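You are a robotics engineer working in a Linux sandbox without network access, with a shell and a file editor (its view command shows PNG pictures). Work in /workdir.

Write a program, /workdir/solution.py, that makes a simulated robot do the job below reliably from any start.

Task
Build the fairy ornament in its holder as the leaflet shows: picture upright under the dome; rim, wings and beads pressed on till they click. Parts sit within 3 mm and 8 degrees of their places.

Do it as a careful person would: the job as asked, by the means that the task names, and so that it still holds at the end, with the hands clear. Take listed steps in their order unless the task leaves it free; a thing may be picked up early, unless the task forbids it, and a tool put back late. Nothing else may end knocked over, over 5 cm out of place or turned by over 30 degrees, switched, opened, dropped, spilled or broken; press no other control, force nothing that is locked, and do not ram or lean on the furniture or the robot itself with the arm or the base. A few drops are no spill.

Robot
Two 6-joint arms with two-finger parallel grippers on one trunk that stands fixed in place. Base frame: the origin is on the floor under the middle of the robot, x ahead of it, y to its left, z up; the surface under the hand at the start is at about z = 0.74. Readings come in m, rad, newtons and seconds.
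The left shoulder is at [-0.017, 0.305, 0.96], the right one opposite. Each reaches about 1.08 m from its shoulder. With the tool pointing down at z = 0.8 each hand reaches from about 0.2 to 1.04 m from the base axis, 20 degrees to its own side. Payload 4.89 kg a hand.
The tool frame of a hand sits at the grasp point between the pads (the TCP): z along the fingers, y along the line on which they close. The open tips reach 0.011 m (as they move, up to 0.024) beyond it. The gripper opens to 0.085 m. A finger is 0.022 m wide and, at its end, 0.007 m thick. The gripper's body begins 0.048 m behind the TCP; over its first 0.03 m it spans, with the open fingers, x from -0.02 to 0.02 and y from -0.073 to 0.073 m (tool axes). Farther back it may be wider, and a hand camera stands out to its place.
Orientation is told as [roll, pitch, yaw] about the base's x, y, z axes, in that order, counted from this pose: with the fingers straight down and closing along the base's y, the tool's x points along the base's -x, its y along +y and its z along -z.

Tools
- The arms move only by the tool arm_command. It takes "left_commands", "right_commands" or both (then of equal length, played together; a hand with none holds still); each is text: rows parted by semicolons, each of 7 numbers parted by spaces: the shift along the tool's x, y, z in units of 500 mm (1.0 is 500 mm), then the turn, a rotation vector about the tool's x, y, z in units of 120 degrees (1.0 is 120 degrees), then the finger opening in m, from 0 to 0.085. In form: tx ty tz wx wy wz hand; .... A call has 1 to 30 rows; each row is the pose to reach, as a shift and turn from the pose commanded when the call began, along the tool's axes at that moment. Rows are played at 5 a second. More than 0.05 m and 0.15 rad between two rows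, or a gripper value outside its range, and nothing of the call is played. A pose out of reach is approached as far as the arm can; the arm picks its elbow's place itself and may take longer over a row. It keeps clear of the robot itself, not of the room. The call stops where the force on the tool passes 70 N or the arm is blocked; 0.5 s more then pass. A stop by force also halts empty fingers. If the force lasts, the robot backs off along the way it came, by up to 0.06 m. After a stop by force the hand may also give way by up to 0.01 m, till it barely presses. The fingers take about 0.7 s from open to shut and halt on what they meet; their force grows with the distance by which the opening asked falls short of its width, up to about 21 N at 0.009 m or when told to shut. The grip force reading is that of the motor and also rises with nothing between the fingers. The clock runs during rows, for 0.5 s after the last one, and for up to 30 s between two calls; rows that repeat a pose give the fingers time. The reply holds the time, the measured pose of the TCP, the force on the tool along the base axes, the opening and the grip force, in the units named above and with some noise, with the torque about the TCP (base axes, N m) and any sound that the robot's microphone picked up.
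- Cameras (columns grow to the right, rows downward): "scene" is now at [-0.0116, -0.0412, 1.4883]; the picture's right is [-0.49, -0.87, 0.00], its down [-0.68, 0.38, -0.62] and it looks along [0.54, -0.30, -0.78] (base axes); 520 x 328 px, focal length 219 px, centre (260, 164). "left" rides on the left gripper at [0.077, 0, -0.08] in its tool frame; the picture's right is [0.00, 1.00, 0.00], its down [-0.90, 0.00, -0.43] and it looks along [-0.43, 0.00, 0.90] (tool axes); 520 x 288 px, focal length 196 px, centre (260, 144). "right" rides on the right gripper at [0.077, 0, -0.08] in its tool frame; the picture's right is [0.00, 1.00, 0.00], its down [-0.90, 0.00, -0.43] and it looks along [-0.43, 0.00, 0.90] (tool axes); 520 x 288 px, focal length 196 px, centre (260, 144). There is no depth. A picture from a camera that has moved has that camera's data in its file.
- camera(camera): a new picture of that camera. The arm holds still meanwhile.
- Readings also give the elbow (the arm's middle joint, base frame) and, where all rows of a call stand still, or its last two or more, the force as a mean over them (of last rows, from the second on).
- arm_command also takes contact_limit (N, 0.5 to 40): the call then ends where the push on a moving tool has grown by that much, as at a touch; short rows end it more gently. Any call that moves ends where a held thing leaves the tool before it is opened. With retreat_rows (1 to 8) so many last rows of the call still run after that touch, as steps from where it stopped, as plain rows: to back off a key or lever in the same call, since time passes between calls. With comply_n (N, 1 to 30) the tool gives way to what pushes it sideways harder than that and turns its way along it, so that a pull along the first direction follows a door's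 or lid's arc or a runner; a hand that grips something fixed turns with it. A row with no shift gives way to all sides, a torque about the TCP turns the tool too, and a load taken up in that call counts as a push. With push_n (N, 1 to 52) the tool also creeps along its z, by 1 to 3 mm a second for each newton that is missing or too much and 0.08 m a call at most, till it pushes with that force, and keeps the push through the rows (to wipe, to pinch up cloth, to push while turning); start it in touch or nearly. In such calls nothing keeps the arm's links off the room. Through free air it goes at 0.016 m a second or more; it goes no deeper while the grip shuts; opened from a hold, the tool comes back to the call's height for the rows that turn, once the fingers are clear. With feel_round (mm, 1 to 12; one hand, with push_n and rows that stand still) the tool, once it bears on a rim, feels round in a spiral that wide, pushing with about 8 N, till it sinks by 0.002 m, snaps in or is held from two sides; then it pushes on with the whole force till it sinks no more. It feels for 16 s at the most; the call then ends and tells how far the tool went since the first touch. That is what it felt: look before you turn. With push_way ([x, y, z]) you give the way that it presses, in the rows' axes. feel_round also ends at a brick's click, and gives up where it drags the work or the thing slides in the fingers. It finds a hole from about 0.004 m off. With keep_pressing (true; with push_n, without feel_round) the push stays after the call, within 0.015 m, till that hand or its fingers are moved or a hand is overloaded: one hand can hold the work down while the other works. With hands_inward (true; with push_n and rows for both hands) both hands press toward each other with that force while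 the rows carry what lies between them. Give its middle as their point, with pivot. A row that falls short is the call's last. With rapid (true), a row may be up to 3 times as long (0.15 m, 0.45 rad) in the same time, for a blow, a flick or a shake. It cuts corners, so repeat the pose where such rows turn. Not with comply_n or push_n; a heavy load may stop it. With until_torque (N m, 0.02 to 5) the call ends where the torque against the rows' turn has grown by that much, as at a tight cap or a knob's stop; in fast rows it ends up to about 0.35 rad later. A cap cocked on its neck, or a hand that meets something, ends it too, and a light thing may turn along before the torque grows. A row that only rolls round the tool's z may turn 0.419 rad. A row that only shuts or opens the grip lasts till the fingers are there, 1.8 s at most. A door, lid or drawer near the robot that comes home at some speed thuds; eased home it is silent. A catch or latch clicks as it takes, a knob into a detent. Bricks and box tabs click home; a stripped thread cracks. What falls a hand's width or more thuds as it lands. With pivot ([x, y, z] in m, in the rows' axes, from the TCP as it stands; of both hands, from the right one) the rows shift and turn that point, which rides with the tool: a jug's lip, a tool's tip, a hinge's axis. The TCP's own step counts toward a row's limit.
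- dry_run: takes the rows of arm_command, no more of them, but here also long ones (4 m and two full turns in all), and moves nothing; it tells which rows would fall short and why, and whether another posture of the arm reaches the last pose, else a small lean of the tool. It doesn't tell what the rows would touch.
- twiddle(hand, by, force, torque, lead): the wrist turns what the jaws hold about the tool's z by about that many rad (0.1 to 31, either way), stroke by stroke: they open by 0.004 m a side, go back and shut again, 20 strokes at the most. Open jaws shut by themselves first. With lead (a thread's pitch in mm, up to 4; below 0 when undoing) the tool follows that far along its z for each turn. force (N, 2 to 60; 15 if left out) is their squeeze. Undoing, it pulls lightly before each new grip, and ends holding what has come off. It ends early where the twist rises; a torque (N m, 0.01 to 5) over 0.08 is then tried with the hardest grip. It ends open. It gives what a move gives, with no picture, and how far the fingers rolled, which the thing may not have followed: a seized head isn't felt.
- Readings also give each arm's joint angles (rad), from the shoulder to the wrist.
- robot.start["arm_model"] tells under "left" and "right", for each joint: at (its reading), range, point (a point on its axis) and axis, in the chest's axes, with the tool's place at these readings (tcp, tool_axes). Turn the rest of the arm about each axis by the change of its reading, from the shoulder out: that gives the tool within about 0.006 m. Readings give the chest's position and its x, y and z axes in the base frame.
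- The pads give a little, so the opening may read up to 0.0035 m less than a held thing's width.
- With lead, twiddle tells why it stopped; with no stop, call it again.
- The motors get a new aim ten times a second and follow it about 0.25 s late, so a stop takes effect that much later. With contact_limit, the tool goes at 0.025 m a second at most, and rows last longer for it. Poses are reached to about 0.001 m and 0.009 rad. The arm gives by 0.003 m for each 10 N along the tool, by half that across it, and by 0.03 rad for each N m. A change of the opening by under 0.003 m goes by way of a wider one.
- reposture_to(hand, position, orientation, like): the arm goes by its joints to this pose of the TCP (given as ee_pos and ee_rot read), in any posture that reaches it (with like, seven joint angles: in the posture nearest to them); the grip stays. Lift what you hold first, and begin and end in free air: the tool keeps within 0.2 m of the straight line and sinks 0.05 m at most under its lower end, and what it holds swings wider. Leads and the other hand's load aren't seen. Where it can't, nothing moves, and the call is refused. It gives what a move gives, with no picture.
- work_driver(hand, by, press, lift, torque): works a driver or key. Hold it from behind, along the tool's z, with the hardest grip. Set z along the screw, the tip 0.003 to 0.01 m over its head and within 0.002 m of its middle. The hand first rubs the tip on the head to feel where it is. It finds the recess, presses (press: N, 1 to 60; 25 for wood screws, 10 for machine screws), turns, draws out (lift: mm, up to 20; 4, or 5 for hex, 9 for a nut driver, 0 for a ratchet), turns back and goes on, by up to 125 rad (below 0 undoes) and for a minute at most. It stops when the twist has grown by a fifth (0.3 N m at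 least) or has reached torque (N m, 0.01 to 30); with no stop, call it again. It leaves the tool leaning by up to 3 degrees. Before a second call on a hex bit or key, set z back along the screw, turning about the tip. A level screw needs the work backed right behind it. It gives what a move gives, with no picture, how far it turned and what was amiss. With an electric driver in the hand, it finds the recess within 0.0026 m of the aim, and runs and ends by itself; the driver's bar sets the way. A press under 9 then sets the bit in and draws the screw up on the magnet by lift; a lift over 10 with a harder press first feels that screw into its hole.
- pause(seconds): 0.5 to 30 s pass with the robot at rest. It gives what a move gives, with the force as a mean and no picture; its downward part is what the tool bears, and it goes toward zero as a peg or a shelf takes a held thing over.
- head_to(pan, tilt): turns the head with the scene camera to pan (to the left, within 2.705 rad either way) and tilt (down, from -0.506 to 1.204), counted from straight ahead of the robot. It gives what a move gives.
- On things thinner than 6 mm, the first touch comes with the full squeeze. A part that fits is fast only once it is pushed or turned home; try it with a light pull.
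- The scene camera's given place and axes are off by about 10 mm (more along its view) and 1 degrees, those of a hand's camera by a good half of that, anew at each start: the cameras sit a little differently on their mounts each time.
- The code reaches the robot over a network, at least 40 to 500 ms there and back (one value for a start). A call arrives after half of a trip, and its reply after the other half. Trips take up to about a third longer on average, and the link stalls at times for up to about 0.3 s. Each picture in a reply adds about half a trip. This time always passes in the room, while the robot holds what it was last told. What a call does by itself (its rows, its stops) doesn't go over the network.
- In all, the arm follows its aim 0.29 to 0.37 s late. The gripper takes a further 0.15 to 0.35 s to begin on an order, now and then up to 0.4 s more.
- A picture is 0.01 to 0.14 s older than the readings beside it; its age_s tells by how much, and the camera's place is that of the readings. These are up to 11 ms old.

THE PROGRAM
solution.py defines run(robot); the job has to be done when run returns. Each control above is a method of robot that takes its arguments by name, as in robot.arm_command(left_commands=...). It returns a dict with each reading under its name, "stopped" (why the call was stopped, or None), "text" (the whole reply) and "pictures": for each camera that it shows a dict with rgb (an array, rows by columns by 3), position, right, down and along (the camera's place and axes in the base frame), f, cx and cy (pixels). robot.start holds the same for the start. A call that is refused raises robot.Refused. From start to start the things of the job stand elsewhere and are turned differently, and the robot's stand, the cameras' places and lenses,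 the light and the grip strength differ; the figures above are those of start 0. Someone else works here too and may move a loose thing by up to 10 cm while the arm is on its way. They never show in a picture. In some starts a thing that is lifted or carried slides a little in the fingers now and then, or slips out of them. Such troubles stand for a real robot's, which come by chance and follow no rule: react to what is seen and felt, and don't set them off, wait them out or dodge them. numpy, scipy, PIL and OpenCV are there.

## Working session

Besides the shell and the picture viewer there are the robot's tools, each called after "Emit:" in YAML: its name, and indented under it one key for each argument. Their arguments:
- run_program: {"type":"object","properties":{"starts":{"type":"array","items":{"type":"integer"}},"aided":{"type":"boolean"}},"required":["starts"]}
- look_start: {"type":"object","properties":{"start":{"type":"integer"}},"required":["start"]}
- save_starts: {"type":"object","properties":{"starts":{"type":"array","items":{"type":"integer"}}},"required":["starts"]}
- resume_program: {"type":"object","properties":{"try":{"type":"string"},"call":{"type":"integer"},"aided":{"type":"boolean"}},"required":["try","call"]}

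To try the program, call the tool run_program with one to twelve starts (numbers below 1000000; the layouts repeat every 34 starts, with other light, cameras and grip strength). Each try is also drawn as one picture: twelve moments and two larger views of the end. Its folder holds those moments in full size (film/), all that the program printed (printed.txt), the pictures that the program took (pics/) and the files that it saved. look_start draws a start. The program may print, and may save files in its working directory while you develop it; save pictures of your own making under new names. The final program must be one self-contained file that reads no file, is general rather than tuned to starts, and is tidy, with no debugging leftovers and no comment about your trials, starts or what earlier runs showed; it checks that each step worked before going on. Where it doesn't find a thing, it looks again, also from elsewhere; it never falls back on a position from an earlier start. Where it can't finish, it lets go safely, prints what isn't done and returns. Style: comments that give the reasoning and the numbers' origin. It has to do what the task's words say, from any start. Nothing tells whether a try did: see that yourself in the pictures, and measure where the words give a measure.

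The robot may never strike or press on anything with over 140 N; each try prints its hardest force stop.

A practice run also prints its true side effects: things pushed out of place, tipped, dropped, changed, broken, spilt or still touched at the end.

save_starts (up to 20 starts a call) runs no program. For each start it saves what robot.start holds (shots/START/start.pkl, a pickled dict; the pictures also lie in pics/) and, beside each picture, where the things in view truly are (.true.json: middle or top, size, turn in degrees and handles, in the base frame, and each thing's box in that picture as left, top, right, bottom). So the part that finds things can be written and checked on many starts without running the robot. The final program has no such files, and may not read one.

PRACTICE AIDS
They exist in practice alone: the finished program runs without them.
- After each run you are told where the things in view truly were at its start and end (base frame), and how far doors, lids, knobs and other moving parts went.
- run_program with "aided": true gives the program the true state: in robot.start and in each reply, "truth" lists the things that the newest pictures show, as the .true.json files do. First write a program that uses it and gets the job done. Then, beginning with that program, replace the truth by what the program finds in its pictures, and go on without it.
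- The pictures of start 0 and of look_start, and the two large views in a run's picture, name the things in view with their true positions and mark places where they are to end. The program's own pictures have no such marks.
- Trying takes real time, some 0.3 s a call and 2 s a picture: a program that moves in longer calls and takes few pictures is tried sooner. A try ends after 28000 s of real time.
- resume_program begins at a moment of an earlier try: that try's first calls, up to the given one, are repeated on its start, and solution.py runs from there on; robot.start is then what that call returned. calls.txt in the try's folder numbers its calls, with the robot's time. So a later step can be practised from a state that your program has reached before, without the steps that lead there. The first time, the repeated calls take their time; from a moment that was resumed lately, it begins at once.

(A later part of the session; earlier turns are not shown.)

```bash
cd /workdir; mkdir -p v; cat > up.py <<'E'
import sys,cv2
def up(src,dst,s=3,box=None):
    im=cv2.imread(src)
    if box: im=im[box[1]:box[3],box[0]:box[2]]
    cv2.imwrite(dst,cv2.resize(im,None,fx=s,fy=s,interpolation=cv2.INTER_CUBIC))
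if __name__=='__main__':
    a=sys.argv
    up(a[1],a[2],float(a[3]) if len(a)>3 else 3,[int(x) for x in a[4:8]] if len(a)>4 else None)
E
python3 up.py shots/0/pics/000_scene.png v/a.png 3; python3 up.py shots/0/pics/000_right.png v/b.png 3; python3 up.py shots/0/pics/000_left.png v/c.png 3
python3 - <<'E'
import json,glob,pickle
for s in range(34):
    T={}
    for c in ['scene','left','right']:
        d=json.load(open(f'shots/{s}/pics/000_{c}.true.json'))
        for t in d['things']:
            T[(t['name'],tuple(t['centre']))]=t
    st=pickle.load(open(f'shots/{s}/start.pkl','rb'))
    print(s,st['left_ee_pos'],st['right_ee_pos'],st['head pan, tilt'], st['chest position'])
    print('   ','; '.join(f"{k[0]} {t['centre']} {t['yaw']:.0f}" +(f" tilt{t['tilt']}" if t['tilt'] else '') for k,t in T.items()))
E
```

```text
0 [0.5555, -0.0739, 1.0674] [0.4407, -0.4527, 1.0109] [-0.506, 0.899] [0.0002, -0.0, 0.9599]
    dusted clay oval [0.561, -0.12, 0.761] -75; glass dome [0.427, -0.208, 0.761] -159; brass rim [0.426, -0.207, 0.747] 57; purple wing [0.608, -0.44, 0.746] 84; pink wing [0.646, -0.167, 0.746] -166; green wing [0.617, -0.568, 0.746] 174; yellow wing [0.692, -0.371, 0.746] -178; pearl bead [0.454, -0.293, 0.747] -161; pearl bead [0.547, -0.447, 0.747] -153; pearl bead [0.398, -0.384, 0.747] -72; ornament back [0.559, -0.32, 0.764] -90; drying rest [0.559, -0.083, 0.749] -87; picket fence [0.56, 0.045, 0.757] -94; signpost [0.634, 0.066, 0.765] -100; picket fence [0.5, 0.045, 0.757] -85; window wall [0.572, 0.145, 0.771] -84
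1 [0.5603, -0.0116, 1.0842] [0.5117, -0.4899, 1.0843] [-0.405, 0.805] [-0.0001, 0.0, 0.9601]
    dusted clay oval [0.732, -0.19, 0.761] -85; brass rim [0.842, -0.084, 0.747] 56; purple wing [0.828, -0.222, 0.746] 92; pink wing [0.577, -0.216, 0.746] 57; green wing [0.583, -0.324, 0.746] -49; yellow wing [0.784, -0.521, 0.746] -32; pearl bead [0.849, -0.43, 0.747] -50; pearl bead [0.685, -0.561, 0.747] 75; picket fence [0.7, 0.045, 0.757] -85; window wall [0.702, 0.145, 0.771] -93; picket fence [0.76, 0.045, 0.757] -94; drying rest [0.737, -0.154, 0.749] -97; window wall [0.772, 0.145, 0.771] -84; signpost [0.834, 0.066, 0.765] -100; plain wall [0.702, 0.24, 0.771] -86; ornament back [0.759, -0.32, 0.764] -90
2 [0.59, 0.0762, 1.0727] [0.611, -0.5259, 1.0775] [-0.469, 0.733] [-0.0001, -0.0, 0.9601]
    dusted clay oval [0.811, -0.246, 0.761] -74; glass dome [0.908, -0.25, 0.746] -140; brass rim [0.599, -0.276, 0.747] 136; purple wing [0.908, -0.721, 0.746] 69; pink wing [0.887, -0.076, 0.746] 72; green wing [0.654, -0.394, 0.746] 100; yellow wing [0.946, -0.419, 0.746] -93; pearl bead [0.932, -0.342, 0.747] 81; pearl bead [0.861, -0.451, 0.747] 57; pearl bead [0.761, -0.471, 0.747] 59; window wall [0.752, 0.095, 0.771] -93; plain wall [0.752, 0.19, 0.771] -86; picket fence [0.75, -0.005, 0.757] -85; window wall [0.822, 0.095, 0.771] -84; picket fence [0.81, -0.005, 0.757] -94; plain wall [0.822, 0.19, 0.771] -95
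3 [0.4734, -0.025, 1.1003] [0.5112, -0.5154, 0.9945] [-0.387, 0.738] [-0.0001, -0.0, 0.9602]
    dusted clay oval [0.685, -0.153, 0.761] -69; glass dome [0.852, -0.053, 0.746] -166; brass rim [0.814, -0.192, 0.747] 9; purple wing [0.583, -0.481, 0.746] 158; pink wing [0.615, -0.375, 0.746] -48; green wing [0.628, -0.563, 0.746] -132; yellow wing [0.855, -0.435, 0.746] 141; pearl bead [0.916, -0.501, 0.747] 104; pearl bead [0.919, -0.541, 0.747] -131; pearl bead [0.775, -0.435, 0.747] 116; ornament back [0.759, -0.32, 0.764] -90; picket fence [0.7, 0.045, 0.757] -85; drying rest [0.68, -0.117, 0.749] -81; window wall [0.702, 0.145, 0.771] -93
4 [0.5601, 0.0197, 1.0165] [0.5497, -0.5851, 1.0359] [-0.515, 0.833] [0.0001, 0.0, 0.96]
    dusted clay oval [0.67, -0.204, 0.761] -73; glass dome [0.524, -0.434, 0.746] 80; brass rim [0.79, -0.129, 0.747] -60; purple wing [0.765, -0.519, 0.746] -172; pink wing [0.564, -0.157, 0.746] 143; green wing [0.515, -0.598, 0.746] -34; yellow wing [0.638, -0.662, 0.746] -135; pearl bead [0.771, -0.449, 0.747] 52; pearl bead [0.737, -0.264, 0.747] -45; pearl bead [0.779, -0.697, 0.747] 63; window wall [0.602, 0.095, 0.771] -93; picket fence [0.6, -0.005, 0.757] -85; window wall [0.672, 0.095, 0.771] -84; picket fence [0.66, -0.005, 0.757] -94; plain wall [0.602, 0.19, 0.771] -86; signpost [0.734, 0.016, 0.765] -100
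5 [0.5605, -0.0004, 1.0826] [0.4431, -0.424, 1.0436] [-0.412, 0.773] [0.0001, 0.0, 0.96]
    dusted clay oval [0.634, -0.194, 0.761] -59; brass rim [0.927, -0.074, 0.747] 32; purple wing [0.783, -0.505, 0.746] 155; pink wing [0.833, -0.122, 0.746] 9; green wing [0.647, -0.498, 0.746] -145; yellow wing [0.757, -0.624, 0.746] 99; pearl bead [0.829, -0.617, 0.747] 55; pearl bead [0.565, -0.269, 0.747] -46; pearl bead [0.586, -0.655, 0.747] -14; window wall [0.652, 0.095, 0.771] -93; picket fence [0.65, -0.005, 0.757] -85; picket fence [0.71, -0.005, 0.757] -94; window wall [0.722, 0.095, 0.771] -84; plain wall [0.652, 0.19, 0.771] -86; drying rest [0.622, -0.159, 0.749] -71; signpost [0.784, 0.016, 0.765] -100
6 [0.6062, -0.0479, 0.9934] [0.3929, -0.4651, 1.0085] [-0.492, 0.824] [-0.0001, -0.0, 0.9599]
    dusted clay oval [0.583, -0.156, 0.761] -96; glass dome [0.651, -0.1, 0.75] -10 tilt12; brass rim [0.834, -0.079, 0.747] -130; purple wing [0.531, -0.46, 0.746] 146; pink wing [0.681, -0.493, 0.746] 104; green wing [0.562, -0.607, 0.746] -159; yellow wing [0.797, -0.467, 0.746] 120; pearl bead [0.817, -0.575, 0.747] 17; pearl bead [0.806, -0.328, 0.747] 6; pearl bead [0.516, -0.539, 0.747] 15; picket fence [0.6, 0.045, 0.757] -85; drying rest [0.594, -0.121, 0.749] -108; picket fence [0.66, 0.045, 0.757] -94; signpost [0.734, 0.066, 0.765] -100; window wall [0.602, 0.145, 0.771] -93; window wall [0.672, 0.145, 0.771] -84
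7 [0.4708, -0.0576, 1.0172] [0.4144, -0.5691, 1.0291] [-0.499, 0.876] [-0.0001, -0.0001, 0.9597]
    dusted clay oval [0.441, -0.206, 0.761] -73; glass dome [0.715, -0.059, 0.752] 62 tilt17; brass rim [0.693, -0.264, 0.747] -164; purple wing [0.625, -0.112, 0.746] 112; pink wing [0.707, -0.11, 0.746] 92; green wing [0.592, -0.606, 0.746] 47; yellow wing [0.429, -0.64, 0.746] -98; pearl bead [0.633, -0.46, 0.747] 51; pearl bead [0.44, -0.487, 0.747] 94; pearl bead [0.529, -0.201, 0.747] -101; picket fence [0.5, 0.045, 0.757] -85; drying rest [0.438, -0.169, 0.749] -85; picket fence [0.56, 0.045, 0.757] -94; window wall [0.502, 0.145, 0.771] -93; signpost [0.634, 0.066, 0.765] -100; window wall [0.572, 0.145, 0.771] -84
8 [0.5561, -0.0699, 1.0238] [0.4004, -0.4857, 1.0859] [-0.337, 0.808] [-0.0001, -0.0002, 0.9601]
    dusted clay oval [0.609, -0.19, 0.761] -90; glass dome [0.577, -0.379, 0.746] 87; brass rim [0.523, -0.272, 0.747] -83; purple wing [0.846, -0.49, 0.746] 64; pink wing [0.768, -0.143, 0.746] 31; green wing [0.841, -0.305, 0.746] -96; yellow wing [0.855, -0.683, 0.746] 33; pearl bead [0.774, -0.622, 0.747] 30; pearl bead [0.697, -0.557, 0.747] 8; pearl bead [0.821, -0.622, 0.747] 37; picket fence [0.65, -0.005, 0.757] -85; drying rest [0.617, -0.154, 0.749] -102; window wall [0.652, 0.095, 0.771] -93; picket fence [0.71, -0.005, 0.757] -94; window wall [0.722, 0.095, 0.771] -84; signpost [0.784, 0.016, 0.765] -100
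9 [0.4741, -0.0135, 1.1004] [0.3741, -0.5217, 1.0654] [-0.543, 0.82] [0.0001, -0.0, 0.9602]
    dusted clay oval [0.527, -0.265, 0.761] -51; glass dome [0.666, -0.224, 0.746] -64; brass rim [0.67, -0.123, 0.747] -131; purple wing [0.675, -0.59, 0.746] 36; pink wing [0.731, -0.323, 0.746] 130; green wing [0.446, -0.366, 0.746] 164; yellow wing [0.427, -0.626, 0.746] 45; pearl bead [0.679, -0.517, 0.747] -60; pearl bead [0.502, -0.487, 0.747] -110; pearl bead [0.484, -0.533, 0.747] -32; picket fence [0.55, -0.005, 0.757] -85; window wall [0.552, 0.095, 0.771] -93; picket fence [0.61, -0.005, 0.757] -94; window wall [0.622, 0.095, 0.771] -84; signpost [0.684, 0.016, 0.765] -100; plain wall [0.552, 0.19, 0.771] -86
10 [0.5598, -0.0307, 1.0641] [0.3654, -0.5166, 0.9971] [-0.515, 0.785] [0.0, 0.0002, 0.9599]
    dusted clay oval [0.67, -0.217, 0.761] -78; glass dome [0.588, -0.142, 0.746] 107; brass rim [0.786, -0.186, 0.747] 82; purple wing [0.846, -0.316, 0.746] 16; pink wing [0.788, -0.484, 0.746] 48; green wing [0.581, -0.393, 0.746] 14; yellow wing [0.543, -0.53, 0.746] 72; pearl bead [0.797, -0.667, 0.747] -74; pearl bead [0.711, -0.48, 0.747] -39; picket fence [0.65, -0.005, 0.757] -85; window wall [0.652, 0.095, 0.771] -93; picket fence [0.71, -0.005, 0.757] -94; window wall [0.722, 0.095, 0.771] -84; drying rest [0.67, -0.18, 0.749] -90; signpost [0.784, 0.016, 0.765] -100; plain wall [0.652, 0.19, 0.771] -86
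11 [0.5576, -0.0568, 1.0406] [0.4786, -0.498, 1.0188] [-0.356, 0.775] [-0.0, -0.0001, 0.9599]
    dusted clay oval [0.697, -0.144, 0.761] -85; glass dome [0.799, -0.121, 0.746] 51; brass rim [0.868, -0.453, 0.747] 8; purple wing [0.598, -0.18, 0.746] 81; pink wing [0.833, -0.014, 0.746] 122; green wing [0.622, -0.387, 0.746] 74; yellow wing [0.661, -0.551, 0.746] -58; pearl bead [0.751, -0.507, 0.747] 38; pearl bead [0.606, -0.687, 0.747] -142; pearl bead [0.717, -0.414, 0.747] 87; drying rest [0.701, -0.108, 0.749] -97; picket fence [0.7, 0.045, 0.757] -85; picket fence [0.76, 0.045, 0.757] -94; window wall [0.702, 0.145, 0.771] -93; window wall [0.772, 0.145, 0.771] -84; signpost [0.834, 0.066, 0.765] -100
12 [0.4718, -0.0473, 1.1005] [0.5123, -0.5177, 1.0457] [-0.278, 0.815] [-0.0001, 0.0002, 0.96]
    dusted clay oval [0.602, -0.183, 0.761] -101; glass dome [0.816, -0.129, 0.746] 157; brass rim [0.617, -0.33, 0.747] 103; purple wing [0.807, -0.515, 0.746] 111; pink wing [0.851, -0.029, 0.746] -148; green wing [0.588, -0.456, 0.746] -158; yellow wing [0.678, -0.556, 0.746] -89; pearl bead [0.917, -0.525, 0.747] 43; pearl bead [0.727, -0.666, 0.747] 42; pearl bead [0.8, -0.601, 0.747] 164; drying rest [0.616, -0.149, 0.749] -113; picket fence [0.7, 0.045, 0.757] -85; ornament back [0.759, -0.32, 0.764] -90; window wall [0.702, 0.145, 0.771] -93
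13 [0.4676, -0.0786, 1.0656] [0.4693, -0.4864, 1.0526] [-0.517, 0.846] [0.0001, 0.0001, 0.9599]
    dusted clay oval [0.498, -0.124, 0.761] -41; glass dome [0.71, -0.257, 0.746] -91; brass rim [0.627, -0.174, 0.747] 161; purple wing [0.608, -0.471, 0.746] -8; pink wing [0.451, -0.426, 0.746] 86; green wing [0.498, -0.22, 0.746] 101; yellow wing [0.616, -0.586, 0.746] -99; pearl bead [0.448, -0.274, 0.747] 56; pearl bead [0.713, -0.619, 0.747] -169; drying rest [0.476, -0.095, 0.749] -53; picket fence [0.5, 0.045, 0.757] -85; picket fence [0.56, 0.045, 0.757] -94; ornament back [0.559, -0.32, 0.764] -90; signpost [0.634, 0.066, 0.765] -100; window wall [0.502, 0.145, 0.771] -93; window wall [0.572, 0.145, 0.771] -84
14 [0.56, -0.0217, 1.0258] [0.4686, -0.5792, 1.03] [-0.424, 0.789] [0.0001, 0.0, 0.9599]
    dusted clay oval [0.82, -0.178, 0.761] -112; glass dome [0.946, -0.146, 0.746] -168; brass rim [0.626, -0.169, 0.747] -167; purple wing [0.807, -0.566, 0.746] 135; pink wing [0.638, -0.274, 0.746] 20; green wing [0.96, -0.338, 0.746] 108; yellow wing [0.695, -0.593, 0.746] 84; pearl bead [0.846, -0.474, 0.747] -171; pearl bead [0.791, -0.423, 0.747] 3; pearl bead [0.683, -0.384, 0.747] 66; picket fence [0.75, 0.045, 0.757] -85; window wall [0.752, 0.145, 0.771] -93; picket fence [0.81, 0.045, 0.757] -94; window wall [0.822, 0.145, 0.771] -84; plain wall [0.752, 0.24, 0.771] -86; drying rest [0.84, -0.148, 0.749] -124
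15 [0.4731, -0.0272, 1.1004] [0.4158, -0.5027, 1.0471] [-0.302, 0.833] [-0.0, -0.0001, 0.96]
    dusted clay oval [0.623, -0.132, 0.761] -77; glass dome [0.74, 0.002, 0.746] -168; brass rim [0.804, -0.329, 0.747] -152; purple wing [0.712, -0.452, 0.746] 65; pink wing [0.775, -0.044, 0.746] -69; green wing [0.819, -0.222, 0.746] 104; yellow wing [0.601, -0.602, 0.746] -135; pearl bead [0.776, -0.503, 0.747] -112; pearl bead [0.479, -0.335, 0.747] 26; pearl bead [0.498, -0.404, 0.747] 15; picket fence [0.6, 0.045, 0.757] -85; drying rest [0.622, -0.095, 0.749] -89; window wall [0.602, 0.145, 0.771] -93; picket fence [0.66, 0.045, 0.757] -94; ornament back [0.659, -0.32, 0.764] -90; window wall [0.672, 0.145, 0.771] -84
16 [0.5567, -0.0657, 1.0909] [0.5046, -0.5235, 0.9957] [-0.365, 0.777] [0.0, -0.0001, 0.96]
    dusted clay oval [0.65, -0.318, 0.761] -77; glass dome [0.715, -0.126, 0.746] 163; brass rim [0.839, -0.439, 0.747] 7; purple wing [0.649, -0.621, 0.746] 31; pink wing [0.83, -0.228, 0.746] -97; green wing [0.526, -0.522, 0.746] -31; yellow wing [0.84, -0.566, 0.746] -30; pearl bead [0.591, -0.271, 0.747] 47; pearl bead [0.563, -0.346, 0.747] 127; pearl bead [0.717, -0.688, 0.747] 162; ornament back [0.709, -0.42, 0.764] -90; picket fence [0.65, -0.055, 0.757] -85; window wall [0.652, 0.045, 0.771] -93; picket fence [0.71, -0.055, 0.757] -94; window wall [0.722, 0.045, 0.771] -84; drying rest [0.65, -0.281, 0.749] -89
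17 [0.5577, -0.0562, 1.0633] [0.3732, -0.5453, 1.0813] [-0.625, 0.834] [0.0, 0.0, 0.96]
    dusted clay oval [0.731, -0.211, 0.761] -63; glass dome [0.628, -0.435, 0.746] -45; brass rim [0.54, -0.32, 0.747] -22; purple wing [0.552, -0.501, 0.746] -95; pink wing [0.649, -0.334, 0.746] -94; green wing [0.597, -0.687, 0.746] 96; yellow wing [0.686, -0.565, 0.746] -106; pearl bead [0.832, -0.464, 0.747] -141; pearl bead [0.659, -0.488, 0.747] 76; pearl bead [0.863, -0.553, 0.747] -113; picket fence [0.7, -0.005, 0.757] -85; window wall [0.702, 0.095, 0.771] -93; picket fence [0.76, -0.005, 0.757] -94; drying rest [0.722, -0.176, 0.749] -75; window wall [0.772, 0.095, 0.771] -84; plain wall [0.702, 0.19, 0.771] -86
18 [0.5545, 0.0809, 1.0528] [0.5423, -0.4021, 1.0414] [-0.361, 0.782] [-0.0002, -0.0, 0.9599]
    dusted clay oval [0.808, -0.146, 0.761] -72; brass rim [0.946, -0.053, 0.747] -131; purple wing [0.763, -0.706, 0.746] 40; pink wing [0.619, -0.259, 0.746] 8; green wing [0.955, -0.332, 0.746] 95; yellow wing [0.662, -0.414, 0.746] 125; pearl bead [0.941, -0.473, 0.747] 142; pearl bead [0.648, -0.322, 0.747] 87; pearl bead [0.723, -0.209, 0.747] 34; window wall [0.752, 0.145, 0.771] -93; picket fence [0.75, 0.045, 0.757] -85; plain wall [0.752, 0.24, 0.771] -86; window wall [0.822, 0.145, 0.771] -84; picket fence [0.81, 0.045, 0.757] -94; ornament back [0.809, -0.32, 0.764] -90; plain wall [0.822, 0.24, 0.771] -95
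19 [0.5604, 0.0005, 1.0241] [0.5836, -0.5548, 1.0006] [-0.438, 0.744] [0.0, -0.0001, 0.9601]
    dusted clay oval [0.652, -0.186, 0.761] -96; glass dome [0.648, -0.059, 0.746] 117; brass rim [0.559, -0.228, 0.747] -85; purple wing [0.677, -0.542, 0.746] -140; pink wing [0.763, -0.051, 0.746] 109; green wing [0.602, -0.453, 0.746] -135; yellow wing [0.766, -0.216, 0.746] -111; pearl bead [0.746, -0.396, 0.747] -10; pearl bead [0.769, -0.584, 0.747] -10; pearl bead [0.453, -0.522, 0.747] 47; picket fence [0.6, 0.045, 0.757] -85; picket fence [0.66, 0.045, 0.757] -94; window wall [0.602, 0.145, 0.771] -93; window wall [0.672, 0.145, 0.771] -84; signpost [0.734, 0.066, 0.765] -100; drying rest [0.663, -0.151, 0.749] -108
20 [0.4741, -0.005, 1.1005] [0.4707, -0.4056, 1.0547] [-0.353, 0.717] [0.0001, -0.0002, 0.9602]
    dusted clay oval [0.779, -0.18, 0.761] -95; glass dome [0.684, -0.23, 0.746] -88; brass rim [0.909, -0.138, 0.747] 137; purple wing [0.883, -0.528, 0.746] -64; pink wing [0.912, -0.252, 0.746] 45; green wing [0.934, -0.352, 0.746] 93; yellow wing [0.654, -0.529, 0.746] -103; pearl bead [0.671, -0.447, 0.747] -89; window wall [0.752, 0.095, 0.771] -93; picket fence [0.75, -0.005, 0.757] -85; ornament back [0.809, -0.37, 0.764] -90
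21 [0.5604, 0.0132, 1.0406] [0.4125, -0.5123, 1.0135] [-0.456, 0.726] [0.0001, -0.0, 0.9599]
    dusted clay oval [0.763, -0.176, 0.761] -88; glass dome [0.984, -0.215, 0.746] -121; brass rim [0.708, -0.282, 0.747] 49; purple wing [0.986, -0.351, 0.746] -139; pink wing [0.876, -0.139, 0.746] 81; green wing [0.795, -0.409, 0.746] 179; yellow wing [0.641, -0.574, 0.746] -6; pearl bead [0.919, -0.435, 0.747] -95; pearl bead [0.837, -0.636, 0.747] 143; pearl bead [0.816, -0.59, 0.747] -49; picket fence [0.8, 0.045, 0.757] -85; window wall [0.802, 0.145, 0.771] -93; drying rest [0.769, -0.139, 0.749] -100; picket fence [0.86, 0.045, 0.757] -94; plain wall [0.802, 0.24, 0.771] -86; window wall [0.872, 0.145, 0.771] -84
22 [0.5593, 0.0368, 1.0242] [0.4318, -0.4597, 0.9961] [-0.438, 0.799] [-0.0, -0.0001, 0.9601]
    dusted clay oval [0.72, -0.117, 0.761] -80; glass dome [0.549, -0.3, 0.746] -142; brass rim [0.819, -0.166, 0.747] 42; purple wing [0.81, -0.435, 0.746] 65; pink wing [0.542, -0.191, 0.746] 132; green wing [0.776, -0.632, 0.746] 42; yellow wing [0.844, -0.529, 0.746] -106; pearl bead [0.691, -0.519, 0.747] 123; pearl bead [0.566, -0.43, 0.747] 127; picket fence [0.65, 0.045, 0.757] -85; window wall [0.652, 0.145, 0.771] -93; picket fence [0.71, 0.045, 0.757] -94; window wall [0.722, 0.145, 0.771] -84; plain wall [0.652, 0.24, 0.771] -86; signpost [0.784, 0.066, 0.765] -100; drying rest [0.721, -0.08, 0.749] -92
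23 [0.5583, -0.0487, 1.0492] [0.5103, -0.489, 1.0551] [-0.311, 0.829] [-0.0, -0.0001, 0.9601]
    dusted clay oval [0.649, -0.133, 0.761] -84; glass dome [0.792, -0.237, 0.758] -165; brass rim [0.745, -0.066, 0.747] 106; purple wing [0.505, -0.345, 0.746] 25; pink wing [0.776, -0.256, 0.746] 84; green wing [0.507, -0.172, 0.746] 102; yellow wing [0.665, -0.544, 0.746] -132; pearl bead [0.839, -0.35, 0.747] -152; pearl bead [0.513, -0.511, 0.747] -8; pearl bead [0.711, -0.455, 0.747] -180; picket fence [0.6, 0.045, 0.757] -85; drying rest [0.653, -0.097, 0.749] -96; picket fence [0.66, 0.045, 0.757] -94; window wall [0.602, 0.145, 0.771] -93; signpost [0.734, 0.066, 0.765] -100; window wall [0.672, 0.145, 0.771] -84
24 [0.5605, 0.0045, 1.0655] [0.5672, -0.5428, 1.0434] [-0.393, 0.759] [-0.0002, -0.0001, 0.9599]
    dusted clay oval [0.628, -0.209, 0.761] -57; glass dome [0.856, -0.092, 0.746] -169; brass rim [0.767, -0.167, 0.747] -150; purple wing [0.902, -0.233, 0.746] 141; pink wing [0.828, -0.048, 0.746] -94; green wing [0.643, -0.416, 0.746] -55; yellow wing [0.835, -0.496, 0.746] -94; pearl bead [0.597, -0.483, 0.747] 56; pearl bead [0.907, -0.55, 0.747] 175; pearl bead [0.714, -0.43, 0.747] 10; picket fence [0.7, 0.045, 0.757] -85; window wall [0.702, 0.145, 0.771] -93; drying rest [0.615, -0.174, 0.749] -69; picket fence [0.76, 0.045, 0.757] -94; window wall [0.772, 0.145, 0.771] -84; plain wall [0.702, 0.24, 0.771] -86
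25 [0.4724, -0.0414, 1.1001] [0.4935, -0.4726, 1.0279] [-0.316, 0.822] [0.0, 0.0001, 0.9599]
    dusted clay oval [0.745, -0.211, 0.761] -82; glass dome [0.831, -0.064, 0.746] 112; brass rim [0.535, -0.248, 0.747] 23; purple wing [0.851, -0.528, 0.746] -30; pink wing [0.861, -0.251, 0.746] -174; green wing [0.511, -0.413, 0.746] 174; yellow wing [0.739, -0.518, 0.746] -12; pearl bead [0.606, -0.635, 0.747] 22; pearl bead [0.649, -0.445, 0.747] 66; pearl bead [0.854, -0.697, 0.747] 158; ornament back [0.759, -0.37, 0.764] -90; picket fence [0.7, -0.005, 0.757] -85; window wall [0.702, 0.095, 0.771] -93
26 [0.5565, 0.0668, 1.0906] [0.4863, -0.4593, 1.0954] [-0.278, 0.747] [0.0001, -0.0001, 0.9601]
    dusted clay oval [0.795, -0.113, 0.761] -58; brass rim [0.891, -0.217, 0.747] -164; purple wing [0.662, -0.195, 0.746] -144; pink wing [0.891, -0.059, 0.746] 116; green wing [0.667, -0.409, 0.746] -133; yellow wing [0.93, -0.441, 0.746] -8; pearl bead [0.78, -0.464, 0.747] -108; pearl bead [0.852, -0.521, 0.747] 18; pearl bead [0.854, -0.636, 0.747] -170; window wall [0.752, 0.145, 0.771] -93; picket fence [0.75, 0.045, 0.757] -85; plain wall [0.752, 0.24, 0.771] -86; picket fence [0.81, 0.045, 0.757] -94; window wall [0.822, 0.145, 0.771] -84; drying rest [0.782, -0.079, 0.749] -70; plain wall [0.822, 0.24, 0.771] -95
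27 [0.5597, -0.0315, 1.0668] [0.4105, -0.5443, 1.0982] [-0.504, 0.796] [-0.0001, 0.0001, 0.9598]
    dusted clay oval [0.687, -0.147, 0.761] -71; glass dome [0.574, -0.244, 0.746] 146; brass rim [0.521, -0.408, 0.747] 145; purple wing [0.706, -0.435, 0.746] -104; pink wing [0.77, -0.177, 0.746] 4; green wing [0.83, -0.469, 0.746] 141; yellow wing [0.651, -0.636, 0.746] 100; pearl bead [0.634, -0.462, 0.747] -15; pearl bead [0.744, -0.537, 0.747] 138; pearl bead [0.537, -0.546, 0.747] -108; picket fence [0.65, 0.045, 0.757] -85; drying rest [0.683, -0.11, 0.749] -83; picket fence [0.71, 0.045, 0.757] -94; window wall [0.652, 0.145, 0.771] -93; window wall [0.722, 0.145, 0.771] -84; signpost [0.784, 0.066, 0.765] -100
28 [0.5601, -0.0264, 1.0739] [0.4415, -0.485, 1.0717] [-0.454, 0.801] [0.0002, -0.0, 0.9601]
    dusted clay oval [0.708, -0.173, 0.761] -72; glass dome [0.585, -0.119, 0.746] 16; brass rim [0.905, -0.07, 0.747] -86; purple wing [0.564, -0.309, 0.746] 22; pink wing [0.837, -0.293, 0.746] -107; green wing [0.474, -0.285, 0.746] -49; yellow wing [0.8, -0.467, 0.746] -167; pearl bead [0.636, -0.417, 0.747] -58; pearl bead [0.864, -0.489, 0.747] -168; pearl bead [0.586, -0.668, 0.747] 92; picket fence [0.65, 0.045, 0.757] -85; window wall [0.652, 0.145, 0.771] -93; picket fence [0.71, 0.045, 0.757] -94; drying rest [0.704, -0.136, 0.749] -84; window wall [0.722, 0.145, 0.771] -84; signpost [0.784, 0.066, 0.765] -100
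29 [0.4675, -0.0792, 0.9928] [0.3933, -0.5968, 1.0169] [-0.536, 0.874] [-0.0, 0.0001, 0.9601]
    dusted clay oval [0.468, -0.158, 0.761] -103; glass dome [0.636, -0.205, 0.746] -71; brass rim [0.66, -0.141, 0.747] 82; purple wing [0.628, -0.524, 0.746] 46; pink wing [0.697, -0.413, 0.746] 81; green wing [0.406, -0.307, 0.746] 66; yellow wing [0.561, -0.689, 0.746] -72; pearl bead [0.675, -0.321, 0.747] -51; pearl bead [0.551, -0.438, 0.747] -178; pearl bead [0.611, -0.457, 0.747] -128; drying rest [0.483, -0.124, 0.749] -115; picket fence [0.5, 0.045, 0.757] -85; picket fence [0.56, 0.045, 0.757] -94; signpost [0.634, 0.066, 0.765] -100; window wall [0.502, 0.145, 0.771] -93; window wall [0.572, 0.145, 0.771] -84
30 [0.4697, -0.065, 1.1002] [0.4174, -0.5814, 1.0173] [-0.539, 0.906] [-0.0001, 0.0002, 0.9602]
    dusted clay oval [0.407, -0.178, 0.761] -53; glass dome [0.68, -0.205, 0.746] 82; brass rim [0.558, -0.089, 0.747] 37; purple wing [0.603, -0.549, 0.746] -127; pink wing [0.706, -0.257, 0.746] -110; green wing [0.506, -0.69, 0.746] 62; yellow wing [0.708, -0.404, 0.746] 51; pearl bead [0.377, -0.538, 0.747] 97; pearl bead [0.471, -0.528, 0.747] -3; pearl bead [0.553, -0.438, 0.747] -18; picket fence [0.5, 0.045, 0.757] -85; drying rest [0.391, -0.144, 0.749] -65; picket fence [0.56, 0.045, 0.757] -94; window wall [0.502, 0.145, 0.771] -93; signpost [0.634, 0.066, 0.765] -100; ornament back [0.559, -0.32, 0.764] -90
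31 [0.5555, 0.0753, 1.0405] [0.5179, -0.4528, 1.0645] [-0.328, 0.764] [-0.0001, -0.0, 0.96]
    dusted clay oval [0.624, -0.24, 0.761] -65; glass dome [0.952, -0.001, 0.761] 155; brass rim [0.926, 0.004, 0.747] -112; purple wing [0.888, -0.583, 0.746] -7; pink wing [0.804, -0.035, 0.746] -101; green wing [0.729, -0.533, 0.746] 52; yellow wing [0.631, -0.351, 0.746] 128; pearl bead [0.668, -0.514, 0.747] 175; pearl bead [0.644, -0.64, 0.747] 34; pearl bead [0.916, -0.329, 0.747] 120; window wall [0.702, 0.145, 0.771] -93; picket fence [0.7, 0.045, 0.757] -85; plain wall [0.702, 0.24, 0.771] -86; window wall [0.772, 0.145, 0.771] -84; picket fence [0.76, 0.045, 0.757] -94; plain wall [0.772, 0.24, 0.771] -95
32 [0.5598, 0.0289, 1.0257] [0.3792, -0.4625, 1.0415] [-0.396, 0.801] [0.0001, 0.0, 0.9601]
    dusted clay oval [0.698, -0.22, 0.761] -83; glass dome [0.584, -0.102, 0.746] 25; brass rim [0.825, -0.139, 0.747] 78; purple wing [0.843, -0.43, 0.746] -59; pink wing [0.557, -0.273, 0.746] 65; green wing [0.714, -0.662, 0.746] -57; yellow wing [0.739, -0.507, 0.746] 32; pearl bead [0.88, -0.36, 0.747] -175; pearl bead [0.565, -0.421, 0.747] 71; pearl bead [0.615, -0.485, 0.747] 15; window wall [0.652, 0.095, 0.771] -93; picket fence [0.65, -0.005, 0.757] -85; window wall [0.722, 0.095, 0.771] -84; picket fence [0.71, -0.005, 0.757] -94; plain wall [0.652, 0.19, 0.771] -86; signpost [0.784, 0.016, 0.765] -100
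33 [0.5591, 0.0408, 1.0777] [0.5463, -0.5675, 1.07] [-0.415, 0.782] [0.0, 0.0001, 0.96]
    dusted clay oval [0.718, -0.154, 0.761] -84; glass dome [0.639, -0.09, 0.746] 169; brass rim [0.864, -0.043, 0.747] 24; purple wing [0.63, -0.611, 0.746] -19; pink wing [0.789, -0.501, 0.746] 75; green wing [0.881, -0.38, 0.746] -130; yellow wing [0.592, -0.255, 0.746] -123; pearl bead [0.902, -0.657, 0.747] 177; pearl bead [0.635, -0.494, 0.747] -45; pearl bead [0.827, -0.604, 0.747] -109; picket fence [0.7, 0.045, 0.757] -85; window wall [0.702, 0.145, 0.771] -93; picket fence [0.76, 0.045, 0.757] -94; window wall [0.772, 0.145, 0.771] -84; plain wall [0.702, 0.24, 0.771] -86; drying rest [0.722, -0.117, 0.749] -96
```

View /workdir/v/a.png

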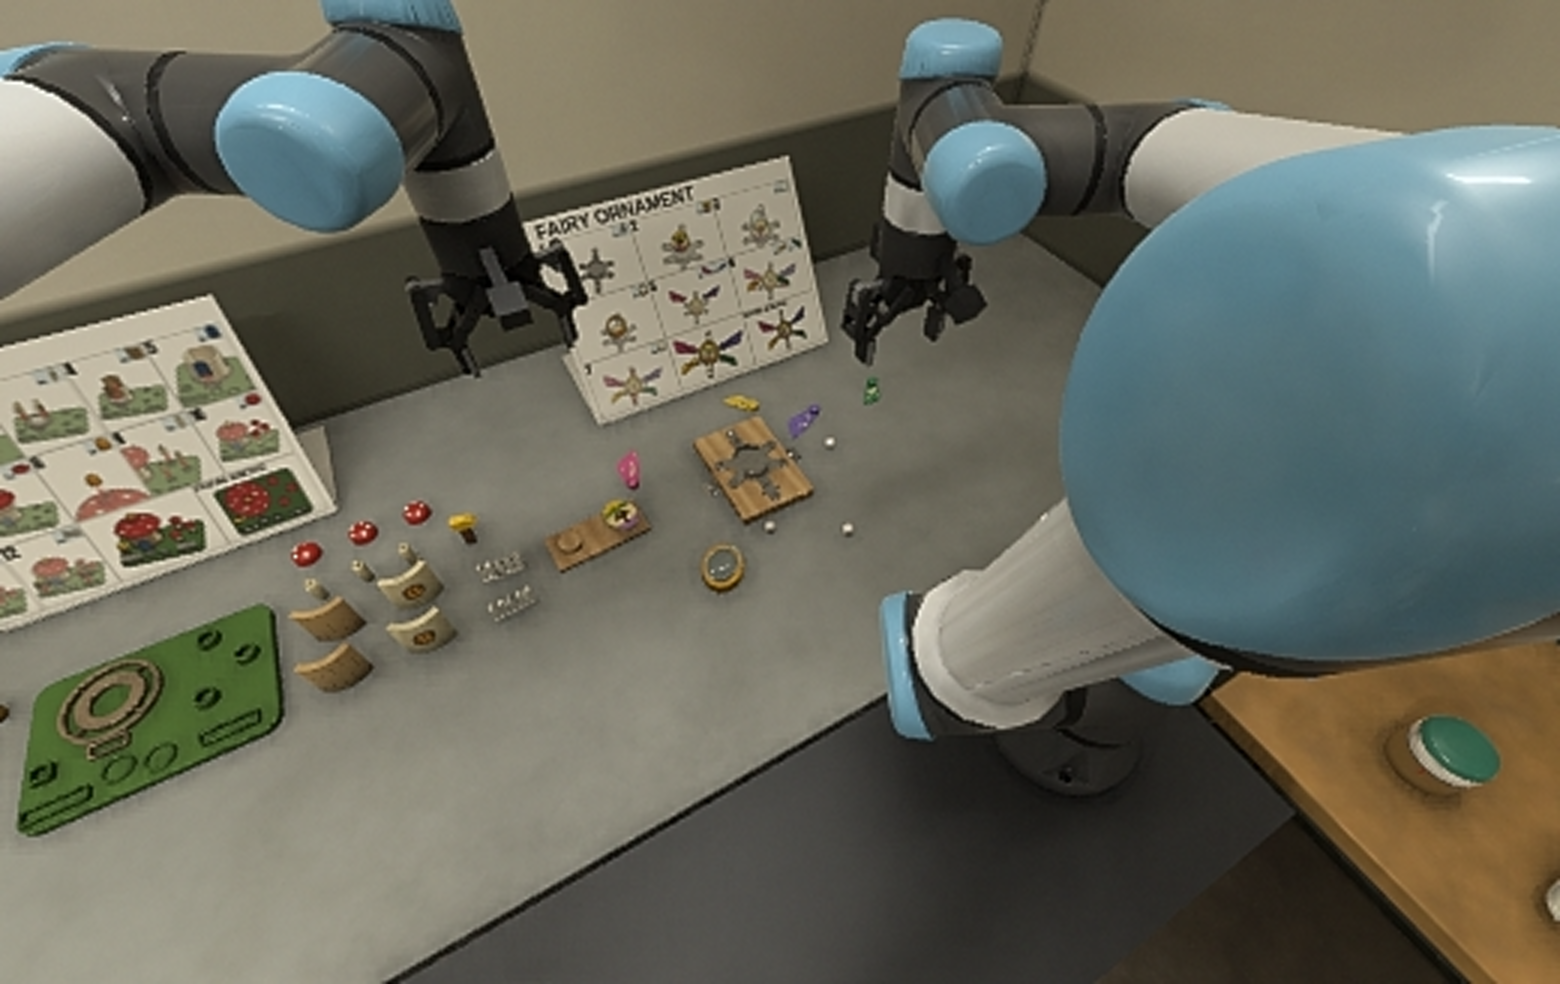

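View /workdir/v/b.png

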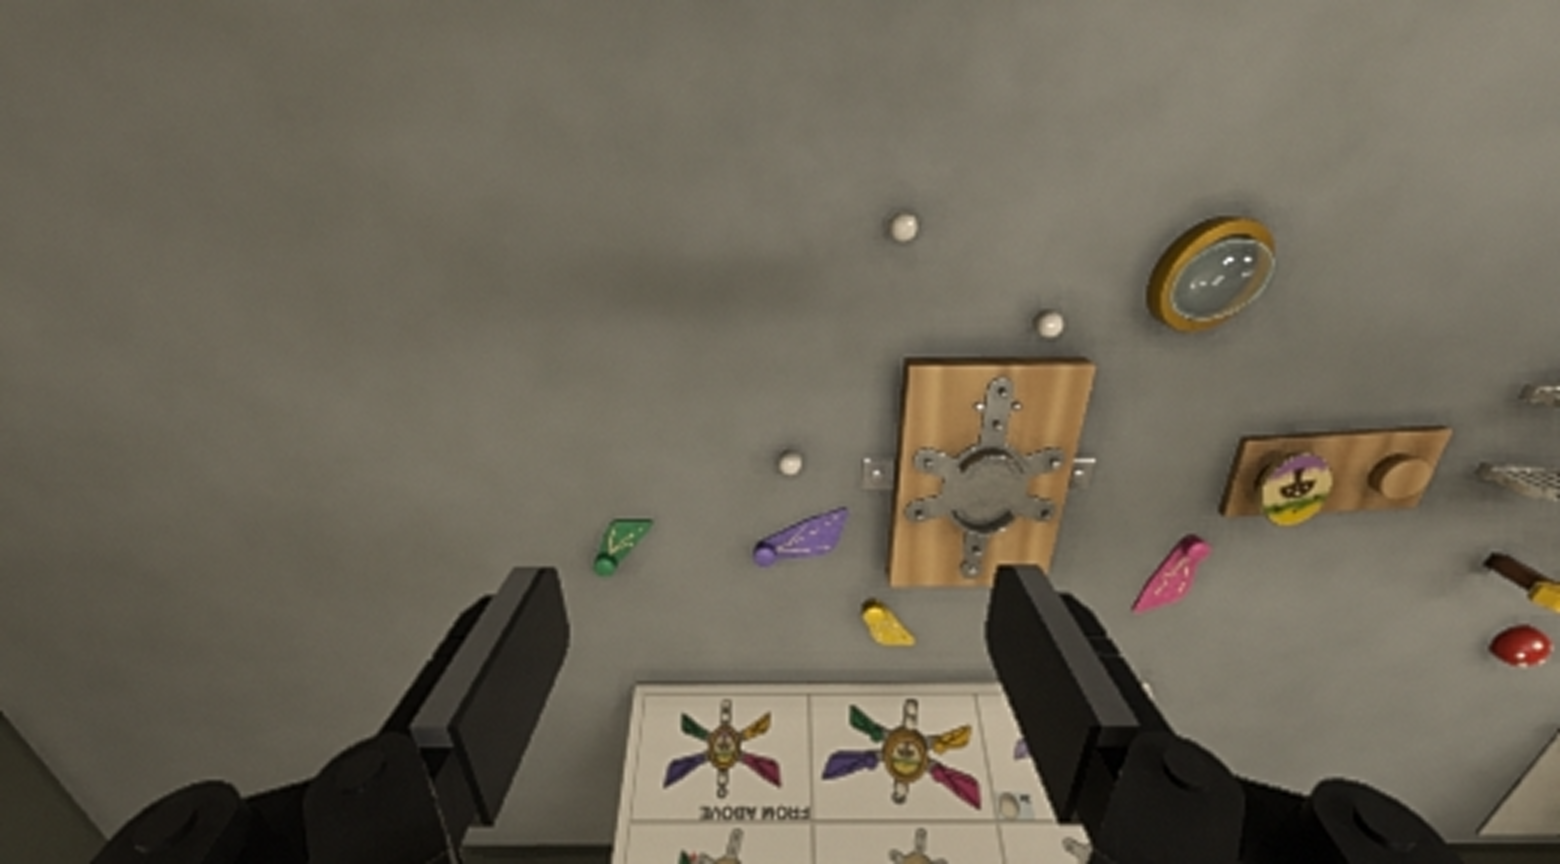

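Emit:
look_start:
  start: 6

```text
t: 0.0
left_ee_pos: [0.6062, -0.0479, 0.9934]
left_ee_rot: [0.0, 0.0, 0.0]
left_wrist_force: [0.2, 0.2, 0.7]
left_torque: [0.01, -0.01, 0.03]
left_gripper_width: 0.0852
left_grip_force: 0.0
left_joint angles: [0.52, 0.555, 0.0, 1.236, 1.792, 1.571, 0.52]
left_elbow: [0.2513, 0.3033, 1.3216]
right_ee_pos: [0.3929, -0.4651, 1.0085]
right_ee_rot: [0.0, 0.0, 0.0]
right_wrist_force: [0.1, -0.2, -0.8]
right_torque: [-0.01, 0.0, 0.0]
right_gripper_width: 0.0851
right_grip_force: 0.0
right_joint angles: [-0.545, -0.415, 0.0, 2.239, 1.824, 1.571, -0.545]
right_elbow: [-0.0836, -0.3277, 1.3474]
chest position: [-0.0001, -0.0, 0.9599]
chest axes: [[1.0, 0.0, 0.0], [0.0, 1.0, 0.0], [0.0, 0.0, 1.0]]
head pan, tilt: [-0.492, 0.824]
pictures: runs/003_start6/pics/000_scene.png, runs/003_start6/pics/000_right.png, runs/003_start6/pics/000_left.png
```

```bash
cd /workdir; python3 - <<'E'
import cv2,numpy as np
for k,rng in enumerate([range(0,12),range(12,24),range(24,34)]):
    ims=[cv2.imread(f'shots/{s}/pics/000_scene.png') for s in rng]
    while len(ims)<12: ims.append(ims[0]*0)
    cv2.imwrite(f'v/m{k}.png',np.vstack([np.hstack(ims[i:i+3]) for i in range(0,12,3)]))
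    ims=[cv2.imread(f'shots/{s}/pics/000_right.png') for s in rng]
    while len(ims)<12: ims.append(ims[0]*0)
    cv2.imwrite(f'v/r{k}.png',np.vstack([np.hstack(ims[i:i+3]) for i in range(0,12,3)]))
E
```

```text
(no output)
```

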